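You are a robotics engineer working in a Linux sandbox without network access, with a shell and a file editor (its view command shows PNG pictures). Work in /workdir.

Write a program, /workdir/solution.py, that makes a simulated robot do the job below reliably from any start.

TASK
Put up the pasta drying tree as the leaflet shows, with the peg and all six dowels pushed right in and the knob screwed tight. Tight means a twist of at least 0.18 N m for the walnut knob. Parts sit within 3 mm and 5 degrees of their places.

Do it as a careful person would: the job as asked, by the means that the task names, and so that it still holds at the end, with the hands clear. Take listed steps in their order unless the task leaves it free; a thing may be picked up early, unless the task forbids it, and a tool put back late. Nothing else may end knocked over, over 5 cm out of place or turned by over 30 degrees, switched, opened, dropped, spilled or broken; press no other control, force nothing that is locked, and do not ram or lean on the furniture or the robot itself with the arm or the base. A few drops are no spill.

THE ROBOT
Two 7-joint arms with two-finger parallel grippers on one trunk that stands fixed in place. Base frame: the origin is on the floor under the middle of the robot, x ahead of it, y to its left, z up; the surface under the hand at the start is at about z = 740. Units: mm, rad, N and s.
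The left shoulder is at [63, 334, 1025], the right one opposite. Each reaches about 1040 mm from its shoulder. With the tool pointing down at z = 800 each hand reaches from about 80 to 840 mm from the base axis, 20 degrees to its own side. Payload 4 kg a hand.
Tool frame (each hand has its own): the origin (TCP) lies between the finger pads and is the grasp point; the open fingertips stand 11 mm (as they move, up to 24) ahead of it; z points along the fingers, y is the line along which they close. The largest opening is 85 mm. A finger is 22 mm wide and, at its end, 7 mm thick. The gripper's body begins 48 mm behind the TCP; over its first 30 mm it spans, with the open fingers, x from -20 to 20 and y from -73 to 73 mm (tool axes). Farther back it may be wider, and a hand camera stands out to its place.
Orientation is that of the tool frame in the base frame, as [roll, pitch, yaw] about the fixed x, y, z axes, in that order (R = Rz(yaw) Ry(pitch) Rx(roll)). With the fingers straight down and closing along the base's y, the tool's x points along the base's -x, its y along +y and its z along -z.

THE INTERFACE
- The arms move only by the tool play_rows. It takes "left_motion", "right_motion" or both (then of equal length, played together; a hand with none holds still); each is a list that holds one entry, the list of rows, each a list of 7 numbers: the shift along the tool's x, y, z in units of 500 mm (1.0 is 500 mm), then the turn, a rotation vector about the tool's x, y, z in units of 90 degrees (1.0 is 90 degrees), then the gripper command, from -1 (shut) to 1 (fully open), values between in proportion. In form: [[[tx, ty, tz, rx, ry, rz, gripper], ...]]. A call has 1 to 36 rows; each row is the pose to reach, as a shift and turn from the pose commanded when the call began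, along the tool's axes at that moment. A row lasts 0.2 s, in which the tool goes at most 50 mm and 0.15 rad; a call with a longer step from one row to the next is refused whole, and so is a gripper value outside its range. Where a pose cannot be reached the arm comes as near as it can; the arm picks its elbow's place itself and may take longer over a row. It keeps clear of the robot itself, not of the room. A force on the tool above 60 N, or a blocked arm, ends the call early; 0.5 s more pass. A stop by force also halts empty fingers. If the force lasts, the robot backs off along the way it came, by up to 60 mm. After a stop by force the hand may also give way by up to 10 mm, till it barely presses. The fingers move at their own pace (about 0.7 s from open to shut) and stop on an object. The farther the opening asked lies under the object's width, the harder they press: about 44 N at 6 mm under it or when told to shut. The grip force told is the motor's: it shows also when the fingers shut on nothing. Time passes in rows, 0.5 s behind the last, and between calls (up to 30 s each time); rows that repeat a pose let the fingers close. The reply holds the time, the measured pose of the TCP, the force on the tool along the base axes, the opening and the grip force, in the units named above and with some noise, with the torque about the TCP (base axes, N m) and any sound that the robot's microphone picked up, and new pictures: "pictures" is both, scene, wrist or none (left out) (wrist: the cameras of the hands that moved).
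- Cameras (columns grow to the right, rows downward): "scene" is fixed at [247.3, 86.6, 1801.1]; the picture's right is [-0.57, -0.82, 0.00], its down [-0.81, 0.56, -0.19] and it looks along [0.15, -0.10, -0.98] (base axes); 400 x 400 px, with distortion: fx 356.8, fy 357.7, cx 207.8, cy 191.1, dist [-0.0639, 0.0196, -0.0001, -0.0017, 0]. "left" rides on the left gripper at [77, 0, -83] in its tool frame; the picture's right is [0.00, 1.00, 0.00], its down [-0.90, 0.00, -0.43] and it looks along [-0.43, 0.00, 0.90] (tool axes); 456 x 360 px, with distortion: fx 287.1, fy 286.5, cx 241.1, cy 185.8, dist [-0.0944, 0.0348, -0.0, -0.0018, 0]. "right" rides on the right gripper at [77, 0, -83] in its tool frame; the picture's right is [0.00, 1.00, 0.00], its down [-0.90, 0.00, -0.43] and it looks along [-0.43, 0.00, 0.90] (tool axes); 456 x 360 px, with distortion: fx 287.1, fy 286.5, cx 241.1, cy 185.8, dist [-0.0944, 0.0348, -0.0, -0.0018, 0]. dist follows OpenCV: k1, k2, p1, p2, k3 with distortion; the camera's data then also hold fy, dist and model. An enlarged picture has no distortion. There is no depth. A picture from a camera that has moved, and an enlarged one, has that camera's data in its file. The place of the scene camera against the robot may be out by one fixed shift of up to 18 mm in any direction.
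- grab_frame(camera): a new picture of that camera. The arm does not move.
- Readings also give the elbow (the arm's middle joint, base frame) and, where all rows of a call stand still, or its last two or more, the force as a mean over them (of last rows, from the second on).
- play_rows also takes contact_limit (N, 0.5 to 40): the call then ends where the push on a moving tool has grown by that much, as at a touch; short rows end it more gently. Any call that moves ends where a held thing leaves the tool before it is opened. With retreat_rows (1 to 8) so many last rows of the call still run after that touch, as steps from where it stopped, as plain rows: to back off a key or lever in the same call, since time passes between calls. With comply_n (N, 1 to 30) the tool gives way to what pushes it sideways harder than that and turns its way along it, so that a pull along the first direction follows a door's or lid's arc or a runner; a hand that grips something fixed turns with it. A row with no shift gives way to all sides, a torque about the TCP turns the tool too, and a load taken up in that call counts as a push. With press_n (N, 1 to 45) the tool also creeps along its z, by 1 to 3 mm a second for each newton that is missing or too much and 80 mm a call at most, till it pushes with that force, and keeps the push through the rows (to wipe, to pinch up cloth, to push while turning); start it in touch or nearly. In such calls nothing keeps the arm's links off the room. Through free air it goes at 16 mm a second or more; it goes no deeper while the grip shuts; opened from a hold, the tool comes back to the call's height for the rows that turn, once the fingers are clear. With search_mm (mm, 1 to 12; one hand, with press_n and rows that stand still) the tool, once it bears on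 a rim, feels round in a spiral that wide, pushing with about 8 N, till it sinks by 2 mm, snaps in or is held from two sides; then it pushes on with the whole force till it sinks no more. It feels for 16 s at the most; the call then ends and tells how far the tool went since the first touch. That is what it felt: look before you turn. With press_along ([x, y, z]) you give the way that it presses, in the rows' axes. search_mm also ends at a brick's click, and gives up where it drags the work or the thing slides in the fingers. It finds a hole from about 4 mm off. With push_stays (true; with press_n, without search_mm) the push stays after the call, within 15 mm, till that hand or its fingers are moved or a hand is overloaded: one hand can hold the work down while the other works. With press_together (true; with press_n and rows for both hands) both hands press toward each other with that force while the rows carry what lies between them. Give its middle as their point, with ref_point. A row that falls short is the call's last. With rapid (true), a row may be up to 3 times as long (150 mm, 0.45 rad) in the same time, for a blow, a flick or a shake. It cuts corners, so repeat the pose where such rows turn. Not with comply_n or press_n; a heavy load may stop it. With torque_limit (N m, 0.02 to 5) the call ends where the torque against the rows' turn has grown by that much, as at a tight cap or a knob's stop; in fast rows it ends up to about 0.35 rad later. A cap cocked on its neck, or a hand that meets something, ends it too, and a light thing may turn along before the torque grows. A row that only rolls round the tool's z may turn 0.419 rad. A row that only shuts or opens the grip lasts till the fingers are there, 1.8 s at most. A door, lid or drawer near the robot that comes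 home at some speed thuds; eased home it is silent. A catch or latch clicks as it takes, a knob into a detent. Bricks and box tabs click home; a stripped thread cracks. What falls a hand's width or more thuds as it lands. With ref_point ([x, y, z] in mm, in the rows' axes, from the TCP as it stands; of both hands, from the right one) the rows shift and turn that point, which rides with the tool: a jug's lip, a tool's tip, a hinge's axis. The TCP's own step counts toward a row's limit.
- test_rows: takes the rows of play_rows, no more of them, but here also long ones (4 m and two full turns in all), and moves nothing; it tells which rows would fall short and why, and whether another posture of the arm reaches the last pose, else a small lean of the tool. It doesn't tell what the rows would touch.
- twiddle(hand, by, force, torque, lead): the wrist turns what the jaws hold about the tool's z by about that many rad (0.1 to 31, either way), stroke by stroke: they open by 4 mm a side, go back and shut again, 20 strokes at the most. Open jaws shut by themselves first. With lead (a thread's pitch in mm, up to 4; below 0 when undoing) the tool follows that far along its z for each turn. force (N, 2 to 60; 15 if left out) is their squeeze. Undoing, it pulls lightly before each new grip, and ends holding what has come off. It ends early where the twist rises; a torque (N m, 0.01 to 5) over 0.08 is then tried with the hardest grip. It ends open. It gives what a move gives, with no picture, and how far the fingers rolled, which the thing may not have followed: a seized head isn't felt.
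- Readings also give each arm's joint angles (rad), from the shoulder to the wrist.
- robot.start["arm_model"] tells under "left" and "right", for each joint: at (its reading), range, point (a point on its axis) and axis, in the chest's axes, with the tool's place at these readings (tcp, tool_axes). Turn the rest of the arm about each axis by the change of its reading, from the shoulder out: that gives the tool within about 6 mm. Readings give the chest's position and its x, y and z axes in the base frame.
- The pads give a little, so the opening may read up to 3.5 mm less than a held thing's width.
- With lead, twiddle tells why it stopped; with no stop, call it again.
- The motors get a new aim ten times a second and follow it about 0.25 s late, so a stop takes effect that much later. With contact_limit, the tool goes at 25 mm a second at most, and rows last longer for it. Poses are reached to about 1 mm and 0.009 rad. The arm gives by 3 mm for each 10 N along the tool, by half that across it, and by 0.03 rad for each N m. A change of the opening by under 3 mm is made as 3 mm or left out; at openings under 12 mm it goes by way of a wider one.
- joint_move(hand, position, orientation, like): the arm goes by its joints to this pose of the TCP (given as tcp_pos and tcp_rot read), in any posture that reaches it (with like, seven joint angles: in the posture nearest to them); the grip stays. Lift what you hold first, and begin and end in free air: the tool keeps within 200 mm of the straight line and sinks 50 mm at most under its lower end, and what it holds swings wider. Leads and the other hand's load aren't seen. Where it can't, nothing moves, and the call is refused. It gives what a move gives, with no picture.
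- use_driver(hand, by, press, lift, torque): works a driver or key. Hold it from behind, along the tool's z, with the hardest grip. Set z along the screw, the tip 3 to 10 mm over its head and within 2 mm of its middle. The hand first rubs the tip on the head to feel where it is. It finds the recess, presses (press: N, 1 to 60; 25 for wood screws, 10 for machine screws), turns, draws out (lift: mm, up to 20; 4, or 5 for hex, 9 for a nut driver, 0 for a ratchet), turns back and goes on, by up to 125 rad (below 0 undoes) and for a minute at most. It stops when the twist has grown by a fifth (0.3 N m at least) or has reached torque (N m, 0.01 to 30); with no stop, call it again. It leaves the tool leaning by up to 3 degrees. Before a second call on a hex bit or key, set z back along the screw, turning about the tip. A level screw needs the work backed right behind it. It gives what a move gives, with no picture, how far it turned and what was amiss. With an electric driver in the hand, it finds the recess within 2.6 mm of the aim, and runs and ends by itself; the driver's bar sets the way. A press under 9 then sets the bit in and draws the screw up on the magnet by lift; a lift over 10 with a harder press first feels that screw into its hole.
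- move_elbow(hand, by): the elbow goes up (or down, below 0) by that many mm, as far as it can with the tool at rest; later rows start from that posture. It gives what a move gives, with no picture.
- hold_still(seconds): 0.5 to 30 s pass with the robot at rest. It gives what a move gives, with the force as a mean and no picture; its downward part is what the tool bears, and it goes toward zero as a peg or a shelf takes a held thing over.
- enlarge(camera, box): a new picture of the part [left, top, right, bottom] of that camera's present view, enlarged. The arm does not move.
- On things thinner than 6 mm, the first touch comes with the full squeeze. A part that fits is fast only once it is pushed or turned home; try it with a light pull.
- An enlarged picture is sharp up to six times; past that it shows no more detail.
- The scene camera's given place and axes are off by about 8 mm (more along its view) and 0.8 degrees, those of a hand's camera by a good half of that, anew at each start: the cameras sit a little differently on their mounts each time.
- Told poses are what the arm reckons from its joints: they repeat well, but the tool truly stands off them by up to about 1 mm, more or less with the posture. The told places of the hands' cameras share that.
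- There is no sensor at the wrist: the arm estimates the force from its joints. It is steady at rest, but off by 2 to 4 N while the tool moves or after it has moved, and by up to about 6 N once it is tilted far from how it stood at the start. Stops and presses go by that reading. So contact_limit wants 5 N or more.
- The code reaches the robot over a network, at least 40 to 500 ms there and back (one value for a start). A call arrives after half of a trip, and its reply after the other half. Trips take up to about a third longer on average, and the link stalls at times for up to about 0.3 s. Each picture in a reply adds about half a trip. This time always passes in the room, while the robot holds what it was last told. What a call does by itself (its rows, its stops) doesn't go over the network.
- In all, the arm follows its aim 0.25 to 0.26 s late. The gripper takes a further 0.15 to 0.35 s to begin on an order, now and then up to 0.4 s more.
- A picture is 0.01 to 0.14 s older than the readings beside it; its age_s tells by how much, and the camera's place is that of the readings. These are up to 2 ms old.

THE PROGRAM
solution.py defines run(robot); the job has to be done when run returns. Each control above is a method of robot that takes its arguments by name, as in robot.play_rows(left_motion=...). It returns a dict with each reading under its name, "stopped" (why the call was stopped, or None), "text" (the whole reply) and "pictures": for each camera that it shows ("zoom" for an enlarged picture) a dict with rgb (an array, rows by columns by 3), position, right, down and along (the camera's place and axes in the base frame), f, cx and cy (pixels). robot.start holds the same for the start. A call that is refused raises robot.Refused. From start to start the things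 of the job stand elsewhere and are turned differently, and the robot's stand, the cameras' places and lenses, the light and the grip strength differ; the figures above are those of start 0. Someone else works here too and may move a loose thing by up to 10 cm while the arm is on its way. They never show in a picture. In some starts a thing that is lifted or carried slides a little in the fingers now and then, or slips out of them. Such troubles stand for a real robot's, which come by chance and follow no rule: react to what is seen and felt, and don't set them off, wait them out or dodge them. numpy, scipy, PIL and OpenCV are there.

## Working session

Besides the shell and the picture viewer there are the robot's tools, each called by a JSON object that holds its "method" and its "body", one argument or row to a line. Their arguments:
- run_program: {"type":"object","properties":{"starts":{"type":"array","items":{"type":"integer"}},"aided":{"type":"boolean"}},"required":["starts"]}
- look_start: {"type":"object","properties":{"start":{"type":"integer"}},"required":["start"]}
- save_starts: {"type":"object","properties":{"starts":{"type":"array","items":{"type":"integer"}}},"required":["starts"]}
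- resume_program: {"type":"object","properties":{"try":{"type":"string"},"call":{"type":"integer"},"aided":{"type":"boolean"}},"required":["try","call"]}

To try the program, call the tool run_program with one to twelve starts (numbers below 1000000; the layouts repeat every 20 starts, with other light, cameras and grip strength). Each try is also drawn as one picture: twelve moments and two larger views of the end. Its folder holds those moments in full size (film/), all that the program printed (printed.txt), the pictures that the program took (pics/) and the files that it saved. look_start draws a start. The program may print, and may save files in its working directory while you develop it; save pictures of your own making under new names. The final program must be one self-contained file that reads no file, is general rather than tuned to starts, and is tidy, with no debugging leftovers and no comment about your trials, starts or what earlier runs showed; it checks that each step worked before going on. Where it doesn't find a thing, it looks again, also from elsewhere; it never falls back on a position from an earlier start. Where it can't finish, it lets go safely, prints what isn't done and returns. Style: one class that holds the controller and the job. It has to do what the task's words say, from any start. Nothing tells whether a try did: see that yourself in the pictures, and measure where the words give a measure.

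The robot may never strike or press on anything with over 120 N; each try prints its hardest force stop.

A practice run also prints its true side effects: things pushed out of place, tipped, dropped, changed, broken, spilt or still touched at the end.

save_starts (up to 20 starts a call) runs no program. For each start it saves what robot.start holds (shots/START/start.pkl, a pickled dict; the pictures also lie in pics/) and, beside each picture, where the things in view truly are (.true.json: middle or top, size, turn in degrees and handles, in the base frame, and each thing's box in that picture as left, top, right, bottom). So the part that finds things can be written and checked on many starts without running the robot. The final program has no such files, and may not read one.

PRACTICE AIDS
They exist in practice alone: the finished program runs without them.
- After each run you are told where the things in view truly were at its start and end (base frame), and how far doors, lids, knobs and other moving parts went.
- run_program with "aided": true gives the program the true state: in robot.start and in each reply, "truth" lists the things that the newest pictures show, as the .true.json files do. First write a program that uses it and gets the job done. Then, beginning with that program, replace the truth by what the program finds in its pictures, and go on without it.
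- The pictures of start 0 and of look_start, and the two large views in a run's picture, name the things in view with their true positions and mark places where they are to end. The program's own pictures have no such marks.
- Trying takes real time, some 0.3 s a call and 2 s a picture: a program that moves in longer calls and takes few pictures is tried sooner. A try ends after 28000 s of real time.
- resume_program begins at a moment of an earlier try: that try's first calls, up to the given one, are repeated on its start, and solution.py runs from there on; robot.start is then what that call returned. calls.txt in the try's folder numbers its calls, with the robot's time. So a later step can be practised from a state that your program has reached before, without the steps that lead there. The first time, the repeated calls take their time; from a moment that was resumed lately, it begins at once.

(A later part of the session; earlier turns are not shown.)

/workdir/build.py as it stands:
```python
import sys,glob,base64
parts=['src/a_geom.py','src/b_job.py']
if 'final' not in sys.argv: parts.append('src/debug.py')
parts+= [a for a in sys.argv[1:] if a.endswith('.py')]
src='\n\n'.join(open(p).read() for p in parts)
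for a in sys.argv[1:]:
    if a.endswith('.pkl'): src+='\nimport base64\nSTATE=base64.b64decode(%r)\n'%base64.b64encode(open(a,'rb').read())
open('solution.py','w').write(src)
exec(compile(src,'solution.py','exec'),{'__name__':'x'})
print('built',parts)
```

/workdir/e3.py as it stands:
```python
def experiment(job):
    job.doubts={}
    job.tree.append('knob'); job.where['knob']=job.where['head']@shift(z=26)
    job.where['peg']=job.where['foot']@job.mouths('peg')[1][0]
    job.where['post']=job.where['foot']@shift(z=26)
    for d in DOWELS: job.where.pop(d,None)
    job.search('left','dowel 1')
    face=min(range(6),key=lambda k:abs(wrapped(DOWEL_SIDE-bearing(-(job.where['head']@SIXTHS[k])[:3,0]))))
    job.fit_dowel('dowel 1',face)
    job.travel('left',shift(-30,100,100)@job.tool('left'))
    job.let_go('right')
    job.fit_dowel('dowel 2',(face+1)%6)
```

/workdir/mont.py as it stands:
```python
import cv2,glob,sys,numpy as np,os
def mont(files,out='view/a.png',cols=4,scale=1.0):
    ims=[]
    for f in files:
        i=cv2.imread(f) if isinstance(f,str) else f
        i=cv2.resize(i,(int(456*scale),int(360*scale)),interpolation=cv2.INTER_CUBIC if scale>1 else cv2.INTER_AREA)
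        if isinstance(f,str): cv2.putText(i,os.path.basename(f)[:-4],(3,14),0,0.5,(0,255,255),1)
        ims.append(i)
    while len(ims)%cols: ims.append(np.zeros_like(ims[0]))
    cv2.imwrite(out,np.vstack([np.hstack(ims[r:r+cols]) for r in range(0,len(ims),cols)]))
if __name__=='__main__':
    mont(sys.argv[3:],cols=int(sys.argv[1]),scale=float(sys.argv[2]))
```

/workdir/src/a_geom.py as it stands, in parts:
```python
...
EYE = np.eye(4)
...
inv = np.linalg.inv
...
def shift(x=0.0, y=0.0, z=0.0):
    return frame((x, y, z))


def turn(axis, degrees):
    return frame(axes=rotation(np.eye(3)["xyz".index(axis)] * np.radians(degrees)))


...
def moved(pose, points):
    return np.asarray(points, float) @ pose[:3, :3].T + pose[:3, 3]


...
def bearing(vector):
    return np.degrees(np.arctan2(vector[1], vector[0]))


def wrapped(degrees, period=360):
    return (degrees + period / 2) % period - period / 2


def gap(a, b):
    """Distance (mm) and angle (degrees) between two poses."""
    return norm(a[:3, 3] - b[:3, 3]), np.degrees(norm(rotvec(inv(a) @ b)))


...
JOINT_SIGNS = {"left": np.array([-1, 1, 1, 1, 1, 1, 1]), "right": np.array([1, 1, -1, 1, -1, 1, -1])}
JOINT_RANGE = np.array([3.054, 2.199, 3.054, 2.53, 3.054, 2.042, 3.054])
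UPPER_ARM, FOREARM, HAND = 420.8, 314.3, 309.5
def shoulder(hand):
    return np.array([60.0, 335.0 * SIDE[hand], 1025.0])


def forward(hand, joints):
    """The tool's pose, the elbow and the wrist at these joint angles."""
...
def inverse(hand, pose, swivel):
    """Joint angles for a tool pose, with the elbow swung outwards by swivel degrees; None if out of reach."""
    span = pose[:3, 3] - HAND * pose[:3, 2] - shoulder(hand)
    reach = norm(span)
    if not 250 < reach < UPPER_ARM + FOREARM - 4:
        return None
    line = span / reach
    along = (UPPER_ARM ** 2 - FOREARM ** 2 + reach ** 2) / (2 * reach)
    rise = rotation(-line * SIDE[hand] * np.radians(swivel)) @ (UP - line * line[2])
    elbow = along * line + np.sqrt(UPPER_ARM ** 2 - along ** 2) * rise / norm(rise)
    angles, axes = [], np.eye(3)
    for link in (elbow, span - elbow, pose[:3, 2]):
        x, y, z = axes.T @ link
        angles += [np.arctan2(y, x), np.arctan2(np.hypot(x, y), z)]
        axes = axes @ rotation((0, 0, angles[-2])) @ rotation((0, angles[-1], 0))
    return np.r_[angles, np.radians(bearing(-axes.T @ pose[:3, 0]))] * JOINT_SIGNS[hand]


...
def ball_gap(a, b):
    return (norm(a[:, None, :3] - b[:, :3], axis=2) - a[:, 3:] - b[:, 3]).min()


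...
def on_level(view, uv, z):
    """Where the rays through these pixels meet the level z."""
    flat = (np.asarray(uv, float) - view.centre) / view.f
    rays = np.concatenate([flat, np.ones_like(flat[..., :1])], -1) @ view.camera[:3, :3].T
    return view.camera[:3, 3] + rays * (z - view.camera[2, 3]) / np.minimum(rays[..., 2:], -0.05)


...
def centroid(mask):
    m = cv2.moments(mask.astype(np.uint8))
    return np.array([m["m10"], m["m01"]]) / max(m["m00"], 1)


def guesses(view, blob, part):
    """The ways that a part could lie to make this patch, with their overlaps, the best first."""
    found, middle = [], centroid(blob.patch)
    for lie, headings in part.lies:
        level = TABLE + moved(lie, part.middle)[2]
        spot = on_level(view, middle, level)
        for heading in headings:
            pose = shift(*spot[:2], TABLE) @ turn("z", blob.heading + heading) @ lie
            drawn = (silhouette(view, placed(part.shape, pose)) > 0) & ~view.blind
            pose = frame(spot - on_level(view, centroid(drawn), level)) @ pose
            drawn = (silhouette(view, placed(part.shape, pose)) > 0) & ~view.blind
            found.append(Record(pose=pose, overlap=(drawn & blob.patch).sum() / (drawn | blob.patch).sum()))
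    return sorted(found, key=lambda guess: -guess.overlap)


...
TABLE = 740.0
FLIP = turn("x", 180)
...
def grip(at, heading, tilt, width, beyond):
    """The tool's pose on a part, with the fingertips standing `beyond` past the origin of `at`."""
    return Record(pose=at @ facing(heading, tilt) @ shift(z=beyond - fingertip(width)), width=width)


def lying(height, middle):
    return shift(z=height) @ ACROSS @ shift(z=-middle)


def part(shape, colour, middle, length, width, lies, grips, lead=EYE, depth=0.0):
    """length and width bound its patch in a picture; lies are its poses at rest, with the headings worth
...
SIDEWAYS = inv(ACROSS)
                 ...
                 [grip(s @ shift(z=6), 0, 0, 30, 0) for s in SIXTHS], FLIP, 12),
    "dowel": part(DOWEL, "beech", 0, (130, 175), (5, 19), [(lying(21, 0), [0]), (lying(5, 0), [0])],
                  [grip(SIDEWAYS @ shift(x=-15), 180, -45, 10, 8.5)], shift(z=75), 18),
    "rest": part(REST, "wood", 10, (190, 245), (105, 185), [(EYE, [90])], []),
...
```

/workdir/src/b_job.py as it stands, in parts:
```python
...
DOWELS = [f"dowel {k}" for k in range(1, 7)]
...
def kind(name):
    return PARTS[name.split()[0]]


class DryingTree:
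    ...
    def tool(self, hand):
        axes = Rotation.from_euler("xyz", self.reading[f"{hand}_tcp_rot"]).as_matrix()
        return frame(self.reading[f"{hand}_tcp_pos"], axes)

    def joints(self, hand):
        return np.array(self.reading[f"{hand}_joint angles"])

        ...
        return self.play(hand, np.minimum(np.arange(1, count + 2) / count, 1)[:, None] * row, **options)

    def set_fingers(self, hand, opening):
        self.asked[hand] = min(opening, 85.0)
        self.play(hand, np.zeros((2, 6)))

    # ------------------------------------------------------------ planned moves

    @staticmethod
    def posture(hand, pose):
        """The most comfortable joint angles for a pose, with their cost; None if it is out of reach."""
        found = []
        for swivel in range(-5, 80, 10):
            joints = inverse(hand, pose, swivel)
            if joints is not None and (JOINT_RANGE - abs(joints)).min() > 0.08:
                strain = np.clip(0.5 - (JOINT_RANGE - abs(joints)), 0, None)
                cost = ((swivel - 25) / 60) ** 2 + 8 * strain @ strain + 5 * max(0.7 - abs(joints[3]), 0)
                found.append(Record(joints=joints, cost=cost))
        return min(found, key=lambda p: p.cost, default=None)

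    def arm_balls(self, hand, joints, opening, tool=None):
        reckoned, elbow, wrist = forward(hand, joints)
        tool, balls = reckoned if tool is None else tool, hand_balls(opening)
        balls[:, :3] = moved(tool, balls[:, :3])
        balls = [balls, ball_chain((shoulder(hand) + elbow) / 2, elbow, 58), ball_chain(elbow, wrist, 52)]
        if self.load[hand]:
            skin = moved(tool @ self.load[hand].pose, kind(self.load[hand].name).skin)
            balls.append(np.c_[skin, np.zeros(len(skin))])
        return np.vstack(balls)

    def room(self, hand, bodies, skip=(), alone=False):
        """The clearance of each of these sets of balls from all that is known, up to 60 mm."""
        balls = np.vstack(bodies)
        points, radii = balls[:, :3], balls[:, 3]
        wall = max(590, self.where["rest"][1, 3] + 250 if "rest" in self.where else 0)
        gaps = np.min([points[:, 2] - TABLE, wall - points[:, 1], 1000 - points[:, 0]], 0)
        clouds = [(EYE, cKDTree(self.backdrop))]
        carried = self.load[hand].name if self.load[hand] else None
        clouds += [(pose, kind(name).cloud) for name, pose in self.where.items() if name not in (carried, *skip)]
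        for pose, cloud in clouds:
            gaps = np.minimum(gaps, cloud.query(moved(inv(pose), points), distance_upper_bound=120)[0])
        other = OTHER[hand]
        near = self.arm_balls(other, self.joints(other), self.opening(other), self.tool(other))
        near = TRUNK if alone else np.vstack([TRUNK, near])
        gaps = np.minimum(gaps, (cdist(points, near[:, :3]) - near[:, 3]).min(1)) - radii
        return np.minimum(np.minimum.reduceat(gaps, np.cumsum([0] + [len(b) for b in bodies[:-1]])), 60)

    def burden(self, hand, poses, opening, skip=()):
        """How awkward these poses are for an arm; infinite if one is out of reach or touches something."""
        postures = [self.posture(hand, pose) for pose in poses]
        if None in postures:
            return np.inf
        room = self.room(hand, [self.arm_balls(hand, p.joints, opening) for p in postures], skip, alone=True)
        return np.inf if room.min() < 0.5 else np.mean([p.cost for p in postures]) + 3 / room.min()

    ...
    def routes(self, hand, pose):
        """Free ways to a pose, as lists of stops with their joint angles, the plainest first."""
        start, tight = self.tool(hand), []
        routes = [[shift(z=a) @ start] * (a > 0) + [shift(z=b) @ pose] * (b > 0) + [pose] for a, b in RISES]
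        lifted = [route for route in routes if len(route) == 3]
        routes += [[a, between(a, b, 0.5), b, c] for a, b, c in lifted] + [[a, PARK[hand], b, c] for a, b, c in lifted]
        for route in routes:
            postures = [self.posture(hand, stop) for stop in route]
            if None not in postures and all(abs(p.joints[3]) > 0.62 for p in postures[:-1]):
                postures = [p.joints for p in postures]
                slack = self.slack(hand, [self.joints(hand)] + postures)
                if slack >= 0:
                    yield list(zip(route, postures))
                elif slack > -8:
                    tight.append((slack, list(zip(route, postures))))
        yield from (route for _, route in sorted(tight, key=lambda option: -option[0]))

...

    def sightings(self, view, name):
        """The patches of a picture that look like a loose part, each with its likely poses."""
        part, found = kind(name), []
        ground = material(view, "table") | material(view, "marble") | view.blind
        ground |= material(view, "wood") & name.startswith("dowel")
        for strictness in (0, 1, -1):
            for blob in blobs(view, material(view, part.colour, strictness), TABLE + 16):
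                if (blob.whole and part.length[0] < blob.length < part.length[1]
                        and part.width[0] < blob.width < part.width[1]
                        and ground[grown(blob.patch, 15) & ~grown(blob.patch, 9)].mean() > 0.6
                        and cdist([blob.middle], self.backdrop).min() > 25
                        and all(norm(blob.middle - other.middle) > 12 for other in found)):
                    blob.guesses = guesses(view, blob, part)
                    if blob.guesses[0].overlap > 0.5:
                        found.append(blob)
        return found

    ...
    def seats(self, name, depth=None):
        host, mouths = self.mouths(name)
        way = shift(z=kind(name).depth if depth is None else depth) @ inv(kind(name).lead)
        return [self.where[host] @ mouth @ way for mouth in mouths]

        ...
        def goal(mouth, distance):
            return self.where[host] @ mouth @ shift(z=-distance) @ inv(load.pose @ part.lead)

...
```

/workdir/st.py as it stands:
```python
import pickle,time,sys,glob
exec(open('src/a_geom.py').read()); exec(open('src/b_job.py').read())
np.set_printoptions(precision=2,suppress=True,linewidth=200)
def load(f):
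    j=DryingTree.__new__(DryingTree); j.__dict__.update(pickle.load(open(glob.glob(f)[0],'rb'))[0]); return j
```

```bash
cd /workdir && ls runs/012_start7/pics | tail -8; python3 mont.py 2 2 runs/012_start7/pics/236_zoom.png runs/012_start7/pics/247_zoom.png; cat > /tmp/a.py <<'E'
from st import *
j=load('runs/012_start7/state_204_end*')
hold=kind('dowel').grips[0]
for name in DOWELS[2:]:
  for tw in (EYE,FLIP):
    t=j.where[name]@tw@hold.pose; p=j.posture('left',t)
    print(name,t[:3,2],p and p.joints)
    if p:
        b=j.arm_balls('left',p.joints,21)
        for n,pose in j.where.items():
            d=kind(n).cloud.query(moved(inv(pose),b[:,:3]))[0]-b[:,3]
            if d.min()<3 and n!=name: print('   ',n,d.min().round(1),d.argmin())
E
python3 - <<'E'
exec(open('/tmp/a.py').read())
E
```

```text
236_zoom.json
236_zoom.png
241_zoom.json
241_zoom.png
247_zoom.json
247_zoom.png
dowel 3 [ 0.57 -0.42 -0.71] [-0.85  0.93 -0.55  2.29 -2.39  0.43 -2.69]
dowel 3 [-0.57  0.42 -0.71] [ 0.25  1.35  0.09  0.64  0.23  1.88 -2.72]
dowel 4 [ 0.57 -0.42 -0.71] [-1.05  1.03 -0.73  1.99 -1.33  0.15  2.64]
dowel 4 [-0.57  0.42 -0.71] None
dowel 5 [ 0.57 -0.42 -0.71] [-1.01  1.01 -0.74  2.19 -2.5   0.23 -2.51]
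dowel 5 [-0.57  0.42 -0.71] [ 0.2   1.41  0.09  0.48  0.27  1.95 -2.65]
dowel 6 [ 0.57 -0.42 -0.71] [-1.22  1.21 -1.06  2.1   1.95  0.2  -0.55]
dowel 6 [-0.57  0.42 -0.71] None
```

View /workdir/view/a.png

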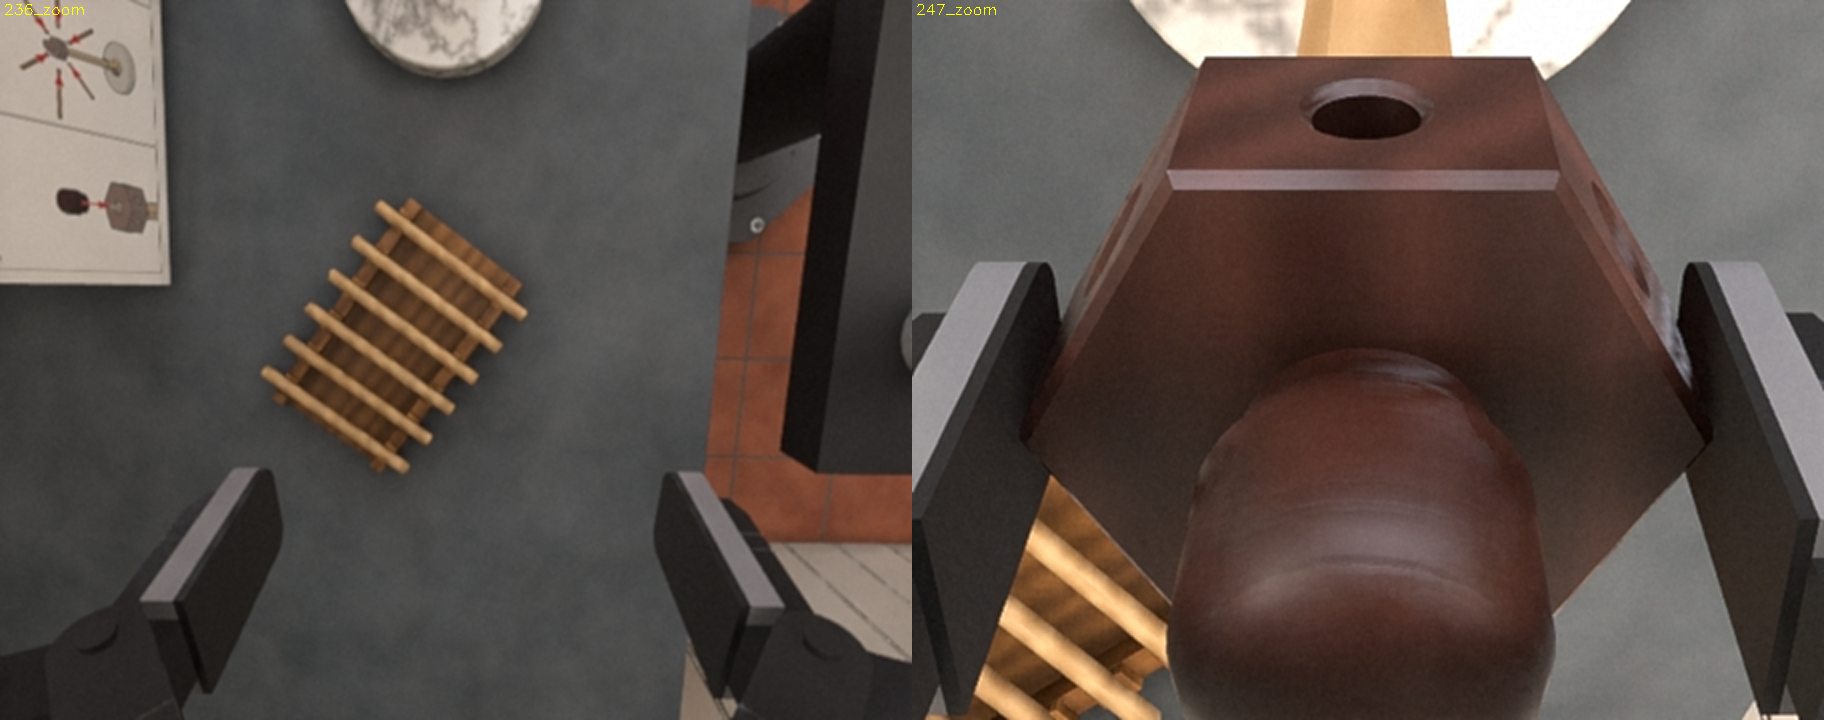

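```bash
cd /workdir && cat > /tmp/a.py <<'E'
from st import *
j=load('runs/012_start7/state_204_end*')
hold=kind('dowel').grips[0]
for name in DOWELS[2:]:
  for tw in (EYE,):
   for dz in (0,60):
    t=shift(z=dz)@j.where[name]@tw@hold.pose; p=j.posture('left',t)
    print(name,t[:3,2],p and (p.joints,forward('left',p.joints)[1:]))
    if p:
        b=j.arm_balls('left',p.joints,21)
        print(j.room('left',[b[k:k+1] for k in range(len(b))],[name],True).round(0).min(), j.room('left',[b[k:k+1] for k in range(len(b))],[name],True).argmin(),len(b))
E
python3 - <<'E'
exec(open('/tmp/a.py').read())
E
grep -h "dowel rest" layouts.txt | awk '{print $3,$4,$9}' | tr '\n' ' '
```

```text
dowel 3 [ 0.57 -0.42 -0.71] (array([-0.85,  0.93, -0.55,  2.29, -2.39,  0.43, -2.69]), (array([ 283.22,  587.65, 1276.82]), array([345.3 , 471.05, 991.62])))
-56.0 42 51
dowel 3 [ 0.57 -0.42 -0.71] (array([-1.05,  0.85, -0.87,  2.29, -2.63,  0.19, -2.51]), (array([ 217.15,  608.41, 1303.61]), array([ 345.3 ,  471.05, 1051.62])))
-76.0 42 51
dowel 4 [ 0.57 -0.42 -0.71] (array([-1.05,  1.03, -0.73,  1.99, -1.33,  0.15,  2.64]), (array([ 240.12,  648.12, 1240.85]), array([406.65, 553.58, 991.62])))
-116.0 42 51
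dowel 4 [ 0.57 -0.42 -0.71] (array([-0.98,  0.82, -0.61,  1.99, -1.15,  0.33,  2.32]), (array([ 232.79,  591.04, 1310.76]), array([ 406.65,  553.58, 1051.62])))
-59.0 42 51
dowel 5 [ 0.57 -0.42 -0.71] (array([-1.01,  1.01, -0.74,  2.19, -2.5 ,  0.23, -2.51]), (array([ 250.61,  636.11, 1248.78]), array([366.83, 497.73, 991.62])))
-104.0 42 51
dowel 5 [ 0.57 -0.42 -0.71] (array([-1.17,  0.97, -1.03,  2.19,  2.29,  0.09, -1.08]), (array([ 195.59,  653.57, 1264.17]), array([ 366.83,  497.73, 1051.62])))
-122.0 42 51
dowel 6 [ 0.57 -0.42 -0.71] (array([-1.22,  1.21, -1.06,  2.1 ,  1.95,  0.2 , -0.55]), (array([ 197.2 ,  704.65, 1171.99]), array([383.58, 527.13, 991.62])))
-173.0 42 51
dowel 6 [ 0.57 -0.42 -0.71] (array([-0.97,  0.8 , -0.63,  2.1 , -1.45,  0.29,  2.6 ]), (array([ 228.85,  584.  , 1319.22]), array([ 383.58,  527.13, 1051.62])))
-52.0 42 51
[358.0, 215.0, -85.0 [535.0, 338.0, -128.0 [530.0, 205.0, -116.0 [512.0, 262.0, -83.0 [513.0, 355.0, -72.0 [386.0, 248.0, -103.0 [536.0, 254.0, -120.0 [551.0, 342.0, -126.0 [493.0, 257.0, -65.0 [487.0, 333.0, -84.0 [461.0, 271.0, -93.0 [509.0, 224.0, -58.0 [492.0, 228.0, -121.0 [543.0, 426.0, -80.0 [372.0, 319.0, -86.0 [595.0, 175.0, -106.0 [473.0, 317.0, -110.0 [479.0, 280.0, -109.0 [477.0, 388.0, -61.0 [476.0, 262.0, -86.0 
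```

```bash
cd /workdir && python3 - <<'E'
import re
a=open('src/a_geom.py').read(); b=open('src/b_job.py').read()
a=a.replace('''def guesses(view, blob, part):
    """The ways that a part could lie to make this patch, with their overlaps, the best first."""
    found, middle = [], centroid(blob.patch)
    for lie, headings in part.lies:
        level = TABLE + moved(lie, part.middle)[2]
        spot = on_level(view, middle, level)
        for heading in headings:
            pose = shift(*spot[:2], TABLE) @ turn("z", blob.heading + heading) @ lie''','''def guesses(view, blob, part, floor):
    """The ways that a part could lie on a floor to make this patch, with their overlaps, the best first."""
    found, middle = [], centroid(blob.patch)
    for lie, headings in part.lies:
        level = floor + moved(lie, part.middle)[2]
        spot = on_level(view, middle, level)
        for heading in headings:
            pose = shift(*spot[:2], floor) @ turn("z", blob.heading + heading) @ lie''')
a=a.replace("[(lying(21, 0), [0]), (lying(5, 0), [0])]","[(lying(5, 0), [0])]")
b=b.replace('''                    blob.guesses = guesses(view, blob, part)''','''                    blob.guesses = guesses(view, blob, part, self.floor(name, blob.middle))''')
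b=b.replace('''    def sightings(self, view, name):''','''    def floor(self, name, point):
        """The level on which a loose part would lie at this point."""
        if name.startswith("dowel") and "rest" in self.where:
            return TABLE + 16 * (abs(moved(inv(self.where["rest"]), point)[:2]) < [30, 105]).all()
        return TABLE

    def sightings(self, view, name):''')
b=b.replace('''    @staticmethod
    def posture(hand, pose):''','''    def wall(self):
        """How far to the left the arm may go."""
        return max(590, self.where["rest"][1, 3] + 300 if "rest" in self.where else 0)

    def posture(self, hand, pose):''')
b=b.replace('''        for swivel in range(-5, 80, 10):''','''        for swivel in range(-15, 80, 10):''')
b=b.replace('''                found.append(Record(joints=joints, cost=cost))''','''                cost += 3 * max(0.4 - abs(joints[5]), 0) + max(forward(hand, joints)[1][1] + 100 - self.wall(), 0) / 10
                found.append(Record(joints=joints, cost=cost))''')
b=b.replace('''        wall = max(590, self.where["rest"][1, 3] + 250 if "rest" in self.where else 0)
        gaps = np.min([points[:, 2] - TABLE, wall - points[:, 1], 1000 - points[:, 0]], 0)''','''        gaps = np.min([points[:, 2] - TABLE, self.wall() - points[:, 1], 1000 - points[:, 0]], 0)''')
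open('src/a_geom.py','w').write(a); open('src/b_job.py','w').write(b)
E
cat > /tmp/a.py <<'E'
from st import *
j=load('runs/012_start7/state_204_end*')
hold=kind('dowel').grips[0]
L=[eval(l.split('rest')[1].split(']')[0]+']')+[float(l.split()[8])] for l in open('layouts.txt') if 'dowel rest' in l]
for x,y,z,a in L:
    j.where={'rest':shift(x,y,740)@turn('z',a+90)}; j.tree=[]
    out=[]
    for k in range(6):
        j.where['dowel 1']=j.where['rest']@shift(0,(k-2.5)*34,16)@lying(5,0)
        r=[]
        for tw in (EYE,FLIP):
            t=j.where['dowel 1']@tw@hold.pose
            r.append(j.burden('left',[t,shift(z=60)@t],21,['dowel 1']))
        out.append('%4.1f/%4.1f'%tuple(r))
    print(x,y,a+90,*out)
E
python3 - <<'E'
exec(open('/tmp/a.py').read())
E
```

```text
358.0 215.0 5.0  inf/ 0.6  inf/ 0.6  inf/ 0.6  inf/ 0.6  inf/ 0.6  inf/ 0.6
535.0 338.0 -38.0  inf/ 1.6  2.8/ 1.6  2.9/ 1.6  2.0/ 1.8  1.3/ inf  0.9/ inf
530.0 205.0 -26.0  inf/ inf  inf/ inf  inf/ inf  inf/ inf  2.9/ inf  2.2/ inf
512.0 262.0 7.0  1.7/ inf  inf/ inf  inf/ inf  inf/ inf  inf/ inf  inf/ inf
513.0 355.0 18.0  1.9/ inf  inf/ inf  inf/ inf  inf/ inf  inf/ inf  inf/ inf
386.0 248.0 -13.0  inf/ 0.7  inf/ 0.7  inf/ 0.9  inf/ 1.0  inf/ 1.1  inf/ 1.4
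536.0 254.0 -30.0  inf/ inf  inf/ inf  inf/ inf  2.4/ inf  2.6/ inf  2.0/ inf
551.0 342.0 -36.0  inf/ 1.9  2.4/ 1.9  2.3/ 2.3  1.8/ inf  1.1/ inf  0.8/ inf
493.0 257.0 25.0  1.0/ 1.4  1.5/ 1.0  2.2/ 0.9  inf/ 0.8  inf/ 0.8  inf/ 0.8
487.0 333.0 6.0  inf/ 1.9  inf/ 1.9  inf/ 2.0  inf/ 2.2  inf/ 2.6  inf/ 3.0
461.0 271.0 -3.0  inf/ 1.4  inf/ 1.4  inf/ 1.6  inf/ 1.7  inf/ 2.0  inf/ 2.3
509.0 224.0 32.0  0.7/ 1.9  0.8/ 0.9  1.2/ 0.8  1.8/ 0.7  2.6/ 0.6  inf/ 0.6
492.0 228.0 -31.0  inf/ 3.0  inf/ 2.9  inf/ 2.8  inf/ 2.7  inf/ inf  2.9/ inf
543.0 426.0 10.0  inf/ inf  inf/ inf  inf/ inf  inf/ inf  inf/ inf  inf/ inf
372.0 319.0 4.0  inf/ 0.6  inf/ 0.6  inf/ 0.7  inf/ 0.7  inf/ 0.8  inf/ 1.3
595.0 175.0 -16.0  1.0/ inf  1.1/ inf  1.2/ inf  1.2/ inf  1.3/ inf  1.8/ inf
473.0 317.0 -20.0  inf/ 2.0  inf/ 2.3  inf/ 2.2  inf/ 2.0  inf/ 1.9  inf/ 1.9
479.0 280.0 -19.0  inf/ 2.2  inf/ 2.4  inf/ 2.7  inf/ 2.5  inf/ 2.4  inf/ 2.3
477.0 388.0 29.0  2.2/ 1.3  inf/ 1.2  inf/ 1.2  inf/ 1.2  inf/ 1.2  inf/ 1.3
476.0 262.0 4.0  inf/ 1.6  inf/ 1.5  inf/ 1.5  inf/ 1.6  inf/ 1.7  inf/ 1.9
```

```bash
cd /workdir && python3 - <<'E'
import re
a=open('src/a_geom.py').read(); b=open('src/b_job.py').read()
a=a.replace('''    """Joint angles for a tool pose, with the elbow swung outwards by swivel degrees; None if out of reach."""''','''    """The joint angles that give a tool pose with the elbow swung outwards by swivel degrees, with the wrist
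    bent either way, and the elbow's place."""''')
a=a.replace('''    if not 250 < reach < UPPER_ARM + FOREARM - 4:
        return None''','''    if not 250 < reach < UPPER_ARM + FOREARM - 4:
        return []''')
a=a.replace('''    return np.r_[angles, np.radians(bearing(-axes.T @ pose[:3, 0]))] * JOINT_SIGNS[hand]
''','''    joints = np.r_[angles, np.radians(bearing(-axes.T @ pose[:3, 0]))] * JOINT_SIGNS[hand]
    flipped = wrapped(joints * [1, 1, 1, 1, 1, -1, 1] + [0, 0, 0, 0, np.pi, 0, np.pi], 2 * np.pi)
    return [(option, shoulder(hand) + elbow) for option in (joints, flipped)]
''')
i=b.index('    def posture('); k=b.index('    def arm_balls')
b=b[:i]+'''    def posture(self, hand, pose, near=None):
        """The most comfortable joint angles for a pose, with their cost; None if it is out of reach."""
        found = []
        for swivel in range(-15, 80, 10):
            for joints, elbow in inverse(hand, pose, swivel):
                strain = np.clip(0.5 - (JOINT_RANGE - abs(joints)), 0, None)
                if strain.max() < 0.42:
                    cost = (((swivel - 25) / 60) ** 2 + 8 * strain @ strain + 5 * max(0.7 - abs(joints[3]), 0)
                            + 3 * max(0.4 - abs(joints[5]), 0) + max(elbow[1] + 100 - self.wall(), 0) / 10
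                            + 0.3 * max(abs(joints[4]) - 1.5, 0))
                    cost += 0 if near is None else 0.5 * ((joints - near) ** 2).sum()
                    found.append(Record(joints=joints, cost=cost))
        return min(found, key=lambda p: p.cost, default=None)

'''+b[k:]
b=b.replace('''        postures = [self.posture(hand, pose) for pose in poses]
        if None in postures:
            return np.inf
        room''','''        first = self.posture(hand, poses[0])
        postures = [first] + [first and self.posture(hand, pose, first.joints) for pose in poses[1:]]
        if None in postures:
            return np.inf
        room''')
b=b.replace('''        start, tight = self.tool(hand), []
''','''        start, goal, tight = self.tool(hand), self.posture(hand, pose), []
''')
b=b.replace('''        for route in routes:
            postures = [self.posture(hand, stop) for stop in route]
''','''        for route in routes if goal else []:
            postures = [self.posture(hand, stop, goal.joints if gap(stop, pose)[1] < 1 else self.joints(hand))
                        for stop in route[:-1]] + [goal]
''')
open('src/a_geom.py','w').write(a); open('src/b_job.py','w').write(b)
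E
python3 - <<'E'
exec(open('/tmp/a.py').read())
E
```

```text
358.0 215.0 5.0  inf/ 0.6  inf/ 0.6  inf/ 0.6  inf/ 0.6  inf/ 0.6  inf/ 0.6
535.0 338.0 -38.0  inf/ 1.7  1.9/ 1.6  1.4/ 1.6  1.0/ 1.8  0.8/ inf  0.7/ inf
530.0 205.0 -26.0  inf/ inf  inf/ inf  inf/ inf  inf/ inf  1.9/ inf  1.5/ inf
512.0 262.0 7.0  1.6/ inf  inf/ inf  inf/ inf  inf/ inf  inf/ inf  inf/ inf
513.0 355.0 18.0  1.7/ inf  inf/ inf  inf/ inf  inf/ inf  inf/ inf  inf/ inf
386.0 248.0 -13.0  inf/ 0.7  inf/ 0.7  inf/ 0.9  inf/ 1.0  inf/ 1.1  inf/ 1.2
536.0 254.0 -30.0  inf/ inf  inf/ inf  inf/ inf  1.8/ inf  1.5/ inf  1.1/ inf
551.0 342.0 -36.0  inf/ 1.9  1.7/ 1.9  1.3/ 2.3  0.9/ inf  0.7/ inf  0.7/ inf
493.0 257.0 25.0  0.7/ 1.4  1.0/ 1.0  1.5/ 0.9  inf/ 0.8  inf/ 0.8  inf/ 0.8
487.0 333.0 6.0  inf/ 1.9  inf/ 1.9  inf/ 2.1  inf/ 2.2  inf/ 2.4  inf/ 2.4
461.0 271.0 -3.0  inf/ 1.4  inf/ 1.5  inf/ 1.6  inf/ 1.7  inf/ 1.9  inf/ 1.9
509.0 224.0 32.0  0.6/ 1.9  0.6/ 1.0  0.7/ 0.8  1.0/ 0.7  1.5/ 0.6  inf/ 0.6
492.0 228.0 -31.0  inf/ 2.4  inf/ 2.6  inf/ 2.5  inf/10.1  inf/ inf  1.8/ inf
543.0 426.0 10.0  inf/ inf  inf/ inf  inf/ inf  inf/ inf  inf/ inf  inf/ inf
372.0 319.0 4.0  inf/ 0.6  inf/ 0.6  inf/ 0.7  inf/ 0.8  inf/ 0.8  inf/ 1.3
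595.0 175.0 -16.0  1.0/ inf  1.1/ inf  1.2/ inf  1.2/ inf  1.1/ inf  1.1/ inf
473.0 317.0 -20.0  inf/ 1.8  inf/ 1.8  inf/ 1.8  inf/ 1.8  inf/ 1.9  inf/ 1.9
479.0 280.0 -19.0  inf/ 2.1  inf/ 2.1  inf/ 2.1  inf/ 2.1  inf/ 2.3  inf/ 2.4
477.0 388.0 29.0  1.7/ 1.3  inf/ 1.2  inf/ 1.2  inf/ 1.2  inf/ 1.2  inf/ 1.3
476.0 262.0 4.0  inf/ 1.6  inf/ 1.5  inf/ 1.5  inf/ 1.6  inf/ 1.7  inf/ 1.9
```

```bash
cd /workdir && cat > /tmp/a.py <<'E'
from st import *
j=load('runs/012_start7/state_204_end*')
j.where={'rest':shift(300,300,0)}; j.tree=[]
for tilt in (45,40,35,30):
  hold=grip(SIDEWAYS @ shift(x=-15), 180, -tilt, 10, 8.5)
  print('tilt',tilt)
  for y in (150,335,480):
   for a in (-30,0,30):
    out=[]
    j.where['rest']=shift(300,max(y-85,250),0)
    for x in range(440,660,15):
        p=shift(x,y,756)@turn('z',a)@lying(5,0)
        r=[]
        for tw in (EYE,FLIP):
            t=p@tw@hold.pose
            r.append(j.burden('left',[t,shift(z=45)@t],21))
        out.append('%4.1f'%min(r))
    print('%4d %4d'%(y,a),*out)
E
python3 - <<'E'
exec(open('/tmp/a.py').read())
E
```

```text
tilt 45
 150  -30  1.9  2.3  inf  inf  inf  inf  inf  1.5  1.2  1.0  0.8  0.6  0.5  0.4  0.4
 150    0  0.8  1.0  1.3  1.9  1.7  1.5  1.3  1.1  0.9  0.8  0.6  0.5  0.4  0.4  0.3
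 150   30  0.3  0.3  0.3  0.3  0.4  0.4  0.3  0.3  0.3  0.3  0.3  0.3  0.3  0.3  0.3
 335  -30  0.9  1.0  1.1  1.3  1.4  1.6  1.6  1.3  1.1  0.9  0.7  0.6  0.5  0.5  0.5
 335    0  1.2  1.5  1.7  2.0  2.8  inf  inf  inf  inf  1.7  1.4  1.1  0.9  0.7  0.6
 335   30  0.6  0.5  0.5  0.6  0.8  1.0  1.4  1.2  1.0  0.8  0.6  0.5  0.4  0.4  0.3
 480  -30  0.7  0.7  0.7  0.7  0.7  0.6  0.5  0.5  0.5  0.5  0.5  0.5  0.4  0.4  0.4
 480    0  1.3  1.5  1.8  2.2  inf  inf  inf  1.5  1.3  1.1  0.9  0.7  0.6  0.5  0.4
 480   30  1.2  1.5  1.8  inf  inf  inf  inf  1.6  1.3  1.1  0.9  0.7  0.5  0.4  0.4
tilt 40
 150  -30  1.3  1.4  1.6  2.0 10.7  1.7  1.4  1.1  0.9  0.7  0.6  0.5  0.5  0.5  0.4
 150    0  0.4  0.5  0.7  0.9  1.2  1.2  1.0  0.9  0.7  0.6  0.5  0.4  0.3  0.3  0.3
 150   30  0.3  0.3  0.3  0.3  0.3  0.3  0.4  0.4  0.4  0.4  0.4  0.4  0.4  0.4  0.3
 335  -30  0.7  0.8  0.8  0.9  1.0  1.2  1.3  1.1  0.9  0.7  0.6  0.5  0.5  0.5  0.5
 335    0  0.8  0.9  1.1  1.3  1.5  1.8  2.4  inf  1.6  1.3  1.1  0.8  0.7  0.5  0.4
 335   30  0.6  0.4  0.3  0.4  0.4  0.6  0.7  1.0  0.8  0.6  0.5  0.4  0.3  0.3  0.3
 480  -30  0.6  0.6  0.7  0.6  0.6  0.6  0.5  0.5  0.4  0.4  0.4  0.4  0.4  0.4  0.4
 480    0  1.0  1.1  1.2  1.4  1.6  1.7  1.4  1.2  1.0  0.8  0.7  0.6  0.5  0.5  0.5
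 480   30  0.7  0.9  1.0  1.3  1.6  2.4  1.5  1.3  1.0  0.8  0.6  0.5  0.4  0.4  0.3
tilt 35
 150  -30  0.9  1.0  1.1  1.2  1.4  1.2  1.0  0.8  0.7  0.6  0.6  0.4  0.4  0.4  0.4
 150    0  0.3  0.4  0.4  0.5  0.6  0.9  0.8  0.6  0.5  0.4  0.4  0.3  0.3  0.3  0.3
 150   30  0.3  0.3  0.3  0.3  0.3  0.3  0.3  0.3  0.3  0.3  0.3  0.3  0.3  0.3  0.3
 335  -30  0.6  0.7  0.7  0.7  0.7  0.8  0.9  0.9  0.8  0.7  0.6  0.6  0.6  0.6  0.6
 335    0  0.6  0.6  0.7  0.9  1.0  1.1  1.3  1.4  1.2  0.9  0.7  0.6  0.5  0.4  0.3
 335   30  0.5  0.3  0.3  0.3  0.3  0.3  0.4  0.5  0.6  0.5  0.4  0.3  0.3  0.3  0.3
 480  -30  0.6  0.6  0.6  0.6  0.6  0.6  0.5  0.4  0.4  0.4  0.4  0.4  0.4  0.4  0.4
 480    0  0.7  0.8  0.9  1.0  1.1  1.2  1.2  1.0  0.9  0.8  0.8  0.8  0.7  0.8  0.6
 480   30  0.5  0.5  0.6  0.7  0.9  1.1  1.1  0.9  0.7  0.6  0.5  0.4  0.3  0.3  0.3
tilt 30
 150  -30  0.6  0.7  0.7  0.8  0.9  0.9  0.8  0.6  0.5  0.4  0.4  0.4  0.4  0.4  0.4
 150    0  0.3  0.3  0.3  0.3  0.4  0.4  0.5  0.4  0.4  0.3  0.3  0.3  0.3  0.3  0.3
 150   30  0.3  0.3  0.3  0.3  0.3  0.3  0.3  0.3  0.3  0.3  0.3  0.3  0.3  0.3  0.3
 335  -30  0.6  0.6  0.6  0.6  0.6  0.7  0.7  0.7  0.7  0.7  0.6  0.6  0.6  0.6  0.6
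 335    0  0.5  0.5  0.5  0.5  0.6  0.8  0.9  1.0  0.8  0.6  0.5  0.4  0.4  0.3  0.3
 335   30  0.4  0.3  0.3  0.3  0.3  0.3  0.3  0.3  0.3  0.4  0.3  0.3  0.3  0.3  0.3
 480  -30  0.6  0.6  0.6  0.6  0.5  0.5  0.4  0.4  0.4  0.4  0.4  0.4  0.4  0.4  0.4
 480    0  0.6  0.6  0.7  0.7  0.8  0.8  1.0  1.0  0.9  0.8  0.7  0.6  0.4  0.4  0.4
 480   30  0.4  0.4  0.4  0.4  0.5  0.6  0.7  0.6  0.5  0.4  0.3  0.3  0.3  0.3  0.3
```

```bash
cd /workdir && sed -i 's/\[grip(SIDEWAYS @ shift(x=-15), 180, -45, 10, 8.5)\]/[grip(SIDEWAYS @ shift(x=-20), 180, -35, 10, 8.5)]/' src/a_geom.py && cat > /tmp/a.py <<'E'
from st import *
j=load('runs/012_start7/state_204_end*')
hold=kind('dowel').grips[0]
r=j.arm_balls('right',j.joints('right'),66.8,j.tool('right'))
for d in (-8,18,24):
    t=j.seats('dowel 1',d)[0]@hold.pose; p=j.posture('left',t)
    print(d,t[:3,3],p, ball_gap(j.arm_balls('left',p.joints,10,t),r))
E
python3 - <<'E'
exec(open('/tmp/a.py').read())
E
python3 build.py e3.py runs/011_start7/state_191_end.pkl
```

```text
-8 [469.91 185.95 982.54] namespace(joints=array([-0.83,  0.44, -1.04,  1.96, -0.29,  0.71,  1.37]), cost=np.float64(0.0)) 43.75031506745657
18 [476.98 160.94 982.62] namespace(joints=array([-0.74,  0.45, -1.02,  1.94, -0.27,  0.68,  1.3 ]), cost=np.float64(0.0)) 18.511889296570082
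24 [478.62 155.16 982.64] namespace(joints=array([-0.72,  0.45, -1.01,  1.94, -0.26,  0.67,  1.29]), cost=np.float64(0.0)) 12.783618944764022
built ['src/a_geom.py', 'src/b_job.py', 'src/debug.py', 'e3.py']
```

{"method": "resume_program", "body": {
  "try": "011_start7",
  "call": 191
}}

```text
start 7: the program ran to its end; ended at 674 s after 14 calls; force stops 0; side effects: gk tree head is still touched; picture: runs/013_start7/film.png
truly, at the start (base frame, mm): marble foot middle [507.0, 45.0, 773.0], turned 124.0 degrees; beech post middle [582.0, -229.0, 751.0], turned -18.0 degrees; walnut peg middle [331.0, -193.0, 748.0], turned 178.0 degrees; walnut head middle [393.0, -126.0, 753.0], turned 175.0 degrees; beech dowel middle [601.0, 411.0, 761.0], turned -36.0 degrees; beech dowel middle [581.0, 384.0, 761.0], turned -36.0 degrees; beech dowel middle [561.0, 356.0, 761.0], turned -36.0 degrees; beech dowel middle [541.0, 329.0, 761.0], turned -36.0 degrees; beech dowel middle [521.0, 301.0, 761.0], turned -36.0 degrees; beech dowel middle [501.0, 274.0, 761.0], turned -36.0 degrees; walnut knob middle [404.0, -261.0, 754.0], turned -126.0 degrees; dowel rest middle [551.0, 342.0, 750.0], turned -126.0 degrees; leaflet middle [827.0, 79.0, 873.0], turned -94.0 degrees
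truly, at the end (base frame, mm): marble foot middle [509.0, 50.0, 773.0], turned 19.0 degrees; beech post middle [509.0, 50.0, 880.0], turned -164.0 degrees; walnut peg middle [511.0, 43.0, 787.0], turned 18.0 degrees; walnut head middle [509.0, 50.0, 969.0], turned -165.0 degrees; beech dowel middle [601.0, 411.0, 761.0], turned -36.0 degrees; beech dowel middle [581.0, 384.0, 761.0], turned -36.0 degrees; beech dowel middle [561.0, 356.0, 761.0], turned -36.0 degrees; beech dowel middle [541.0, 329.0, 761.0], turned -36.0 degrees; beech dowel middle [521.0, 301.0, 761.0], turned -36.0 degrees; beech dowel middle [501.0, 274.0, 761.0], turned -36.0 degrees; walnut knob middle [509.0, 50.0, 996.0], turned 105.0 degrees; leaflet middle [827.0, 79.0, 873.0], turned -94.0 degrees; dowel rest middle [551.0, 342.0, 750.0], turned -126.0 degrees
calls 205 t 674.1 tree ['foot', 'post', 'peg', 'head', 'knob']
!! the left hand finds no free way
Error RuntimeError('the left hand finds no free way') [('run', 1214), ('experiment', 1229), ('fit_dowel', 1108), ('pick', 884), ('travel', 683)]
```

```bash
cd /workdir && cat runs/013_start7/log.txt | tail -12; cat > /tmp/a.py <<'E'
from st import *
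j=load('runs/013_start7/state_205_end*')
hold=kind('dowel').grips[0]
pose=shift(z=60)@j.where['dowel 1']@hold.pose
print(pose,j.joints('left'),j.posture('left',pose))
import types
old=j.slack
def s(hand,postures):
    r=old(hand,postures); print(len(postures),r,np.array(postures[1:]).round(1).tolist() if len(postures)<3 else ''); return r
j.slack=s
print(next(j.routes('left',pose),None))
E
python3 - <<'E' | head -30
exec(open('/tmp/a.py').read())
E
```

```text
  #199 r play [508.2, 49.1, 1017.5] F[0.8, -1.2, 2.0] T[0.18, -0.06, 0.27] op 84.8/0 
  #200 r play [508.8, 50.5, 983.0] F[1.5, -1.7, 2.6] T[0.33, 0.06, 0.01] op 84.8/0 {'contact_limit': 8}
  #201 r play [508.7, 50.6, 983.0] F[1.3, -1.6, 2.5] T[0.32, 0.01, -0.02] op 66.8/39 
  #202 r play [508.7, 50.5, 983.0] F[2.3, -0.2, 1.3] T[0.24, -0.11, 0.41] op 66.8/39 
  fit #204 head True score 0.81 at [509.1  50.  969.4] moved [ 0.8  0.2 -0. ] rot [-0.2  0.1  0. ]
  > pick(left, dowel 1, ..) #204
    #205 l play [480.0, 330.2, 1110.4] F[0.3, 0.5, -0.9] T[-0.22, 0.1, 0.17] op 21.2/0 
    > travel(left, [526.9 252.1 834.6]) #205
      !! the left hand finds no free way
    !! the left hand finds no free way
  !! the left hand finds no free way
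Error RuntimeError('the left hand finds no free way') [('run', 1214), ('experiment', 1229), ('fit_dowel', 1108), ('pick', 884), ('travel', 683)]
[[ -0.66   0.6   -0.46 526.94]
 [  0.49   0.8    0.34 252.06]
 [  0.57   0.    -0.82 834.64]
 [  0.     0.     0.     1.  ]] [-0.79  0.42 -0.97  1.33  0.1   1.53  1.44] namespace(joints=array([ 0.1 ,  1.08, -0.5 ,  1.03, -2.62, -1.74,  0.06]), cost=np.float64(0.6769511965628146))
2 -inf [[0.1, 1.1, -0.5, 1.0, -2.6, -1.7, 0.1]]
3 -inf 
3 -inf 
4 -inf 
3 -inf 
3 -inf 
4 -inf 
4 -inf 
4 -inf 
5 -inf 
5 -inf 
5 -inf 
5 -inf 
5 -inf 
5 -inf 
5 -inf 
None
```

```bash
cd /workdir && python3 - <<'E'
import pickle,numpy as np
np.set_printoptions(precision=2,suppress=True,linewidth=200)
for s in range(20):
    d=pickle.load(open(f'shots/{s}/start.pkl','rb'))
    print(s,np.array(d['left_joint angles']),np.array(d['right_joint angles']))
E
grep -n "def slack" -A48 src/b_job.py | head -5
```

```text
0 [ 0.63  0.53  1.12  1.46 -0.48  1.45 -2.65] [ 0.    0.58 -0.69  1.28  0.36  1.41  2.47]
1 [ 0.52  0.47  1.27  1.48 -0.45  1.52 -2.4 ] [ 0.13  0.57 -0.53  1.24  0.28  1.41  2.51]
2 [-0.15  0.41 -0.56  1.5   0.22  1.29  2.71] [-0.15  0.31 -0.78  1.49  0.22  1.44  2.51]
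3 [ 0.02  0.19 -0.41  1.57  0.07  1.4   2.71] [ 0.38  0.39 -0.28  1.35  0.11  1.41  2.49]
4 [ 0.48  0.46  1.11  1.37 -0.41  1.56 -2.54] [ 0.73  0.33 -0.06  1.43  0.02  1.38  2.35]
5 [-0.11  0.32 -0.41  1.43  0.13  1.41  2.83] [-0.43  0.52 -1.08  1.41  0.46  1.48  2.5 ]
6 [-0.08  0.5  -0.66  1.33  0.3   1.41  2.57] [-0.49  0.55 -1.19  1.39  0.5   1.53  2.48]
7 [ 2.12 -0.7   1.32  1.61  0.68  1.7   2.38] [ 0.13  0.61 -0.58  1.21  0.32  1.41  2.46]
8 [ 2.32 -0.81  1.4   1.65  0.8   1.64  2.22] [ 0.13  0.34 -0.52  1.37  0.17  1.48  2.5 ]
9 [-0.59  0.64 -1.09  1.44  0.57  1.4   2.63] [ 0.61  0.3  -0.17  1.53  0.05  1.32  2.36]
10 [ 0.51  0.5   0.83  1.51 -0.38  1.3  -2.79] [-0.23  0.55 -0.88  1.43  0.43  1.35  2.48]
11 [-0.56  0.56 -1.25  1.44  0.53  1.52  2.47] [-0.14  0.31 -0.78  1.46  0.22  1.46  2.5 ]
12 [-0.13  0.48 -0.66  1.44  0.3   1.32  2.59] [-0.33  0.56 -0.98  1.47  0.47  1.36  2.46]
13 [ 0.51  0.4   1.03  1.62 -0.36  1.32 -2.57] [ 0.68  0.3  -0.11  1.44  0.03  1.41  2.36]
14 [-0.88  0.7  -1.68  1.56  0.69  1.65  2.37] [ 0.14  0.61 -0.58  1.2   0.32  1.42  2.46]
15 [-0.13  0.42 -0.58  1.47  0.23  1.32  2.68] [-0.53  0.38 -1.26  1.51  0.36  1.52  2.41]
16 [-0.58  0.48 -1.44  1.54  0.48  1.54  2.28] [ 0.35  0.41 -0.34  1.36  0.13  1.4   2.46]
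17 [-0.53  0.37 -0.95  1.46  0.3   1.46  2.72] [ 0.16  0.62 -0.54  1.26  0.31  1.34  2.46]
18 [-0.19  0.5   0.56  1.38 -0.27  1.34 -2.39] [ 0.69  0.33 -0.1   1.54  0.04  1.27  2.34]
19 [-0.46  0.6  -1.22  1.42  0.56  1.5   2.41] [ 0.05  0.58 -0.6   1.36  0.33  1.3   2.48]
138:    def slack(self, hand, postures):
139-        """By how much a path through these joint angles keeps its distance; the ends may be closer."""
140-        bodies, error = [], self.tool(hand)[:3, 3] - forward(hand, postures[0])[0][:3, 3]
141-        for a, b in zip(postures[:-1], postures[1:]):
142-            leg = np.linspace(a, b, int(abs(b - a).max() / 0.07) + 6)
```

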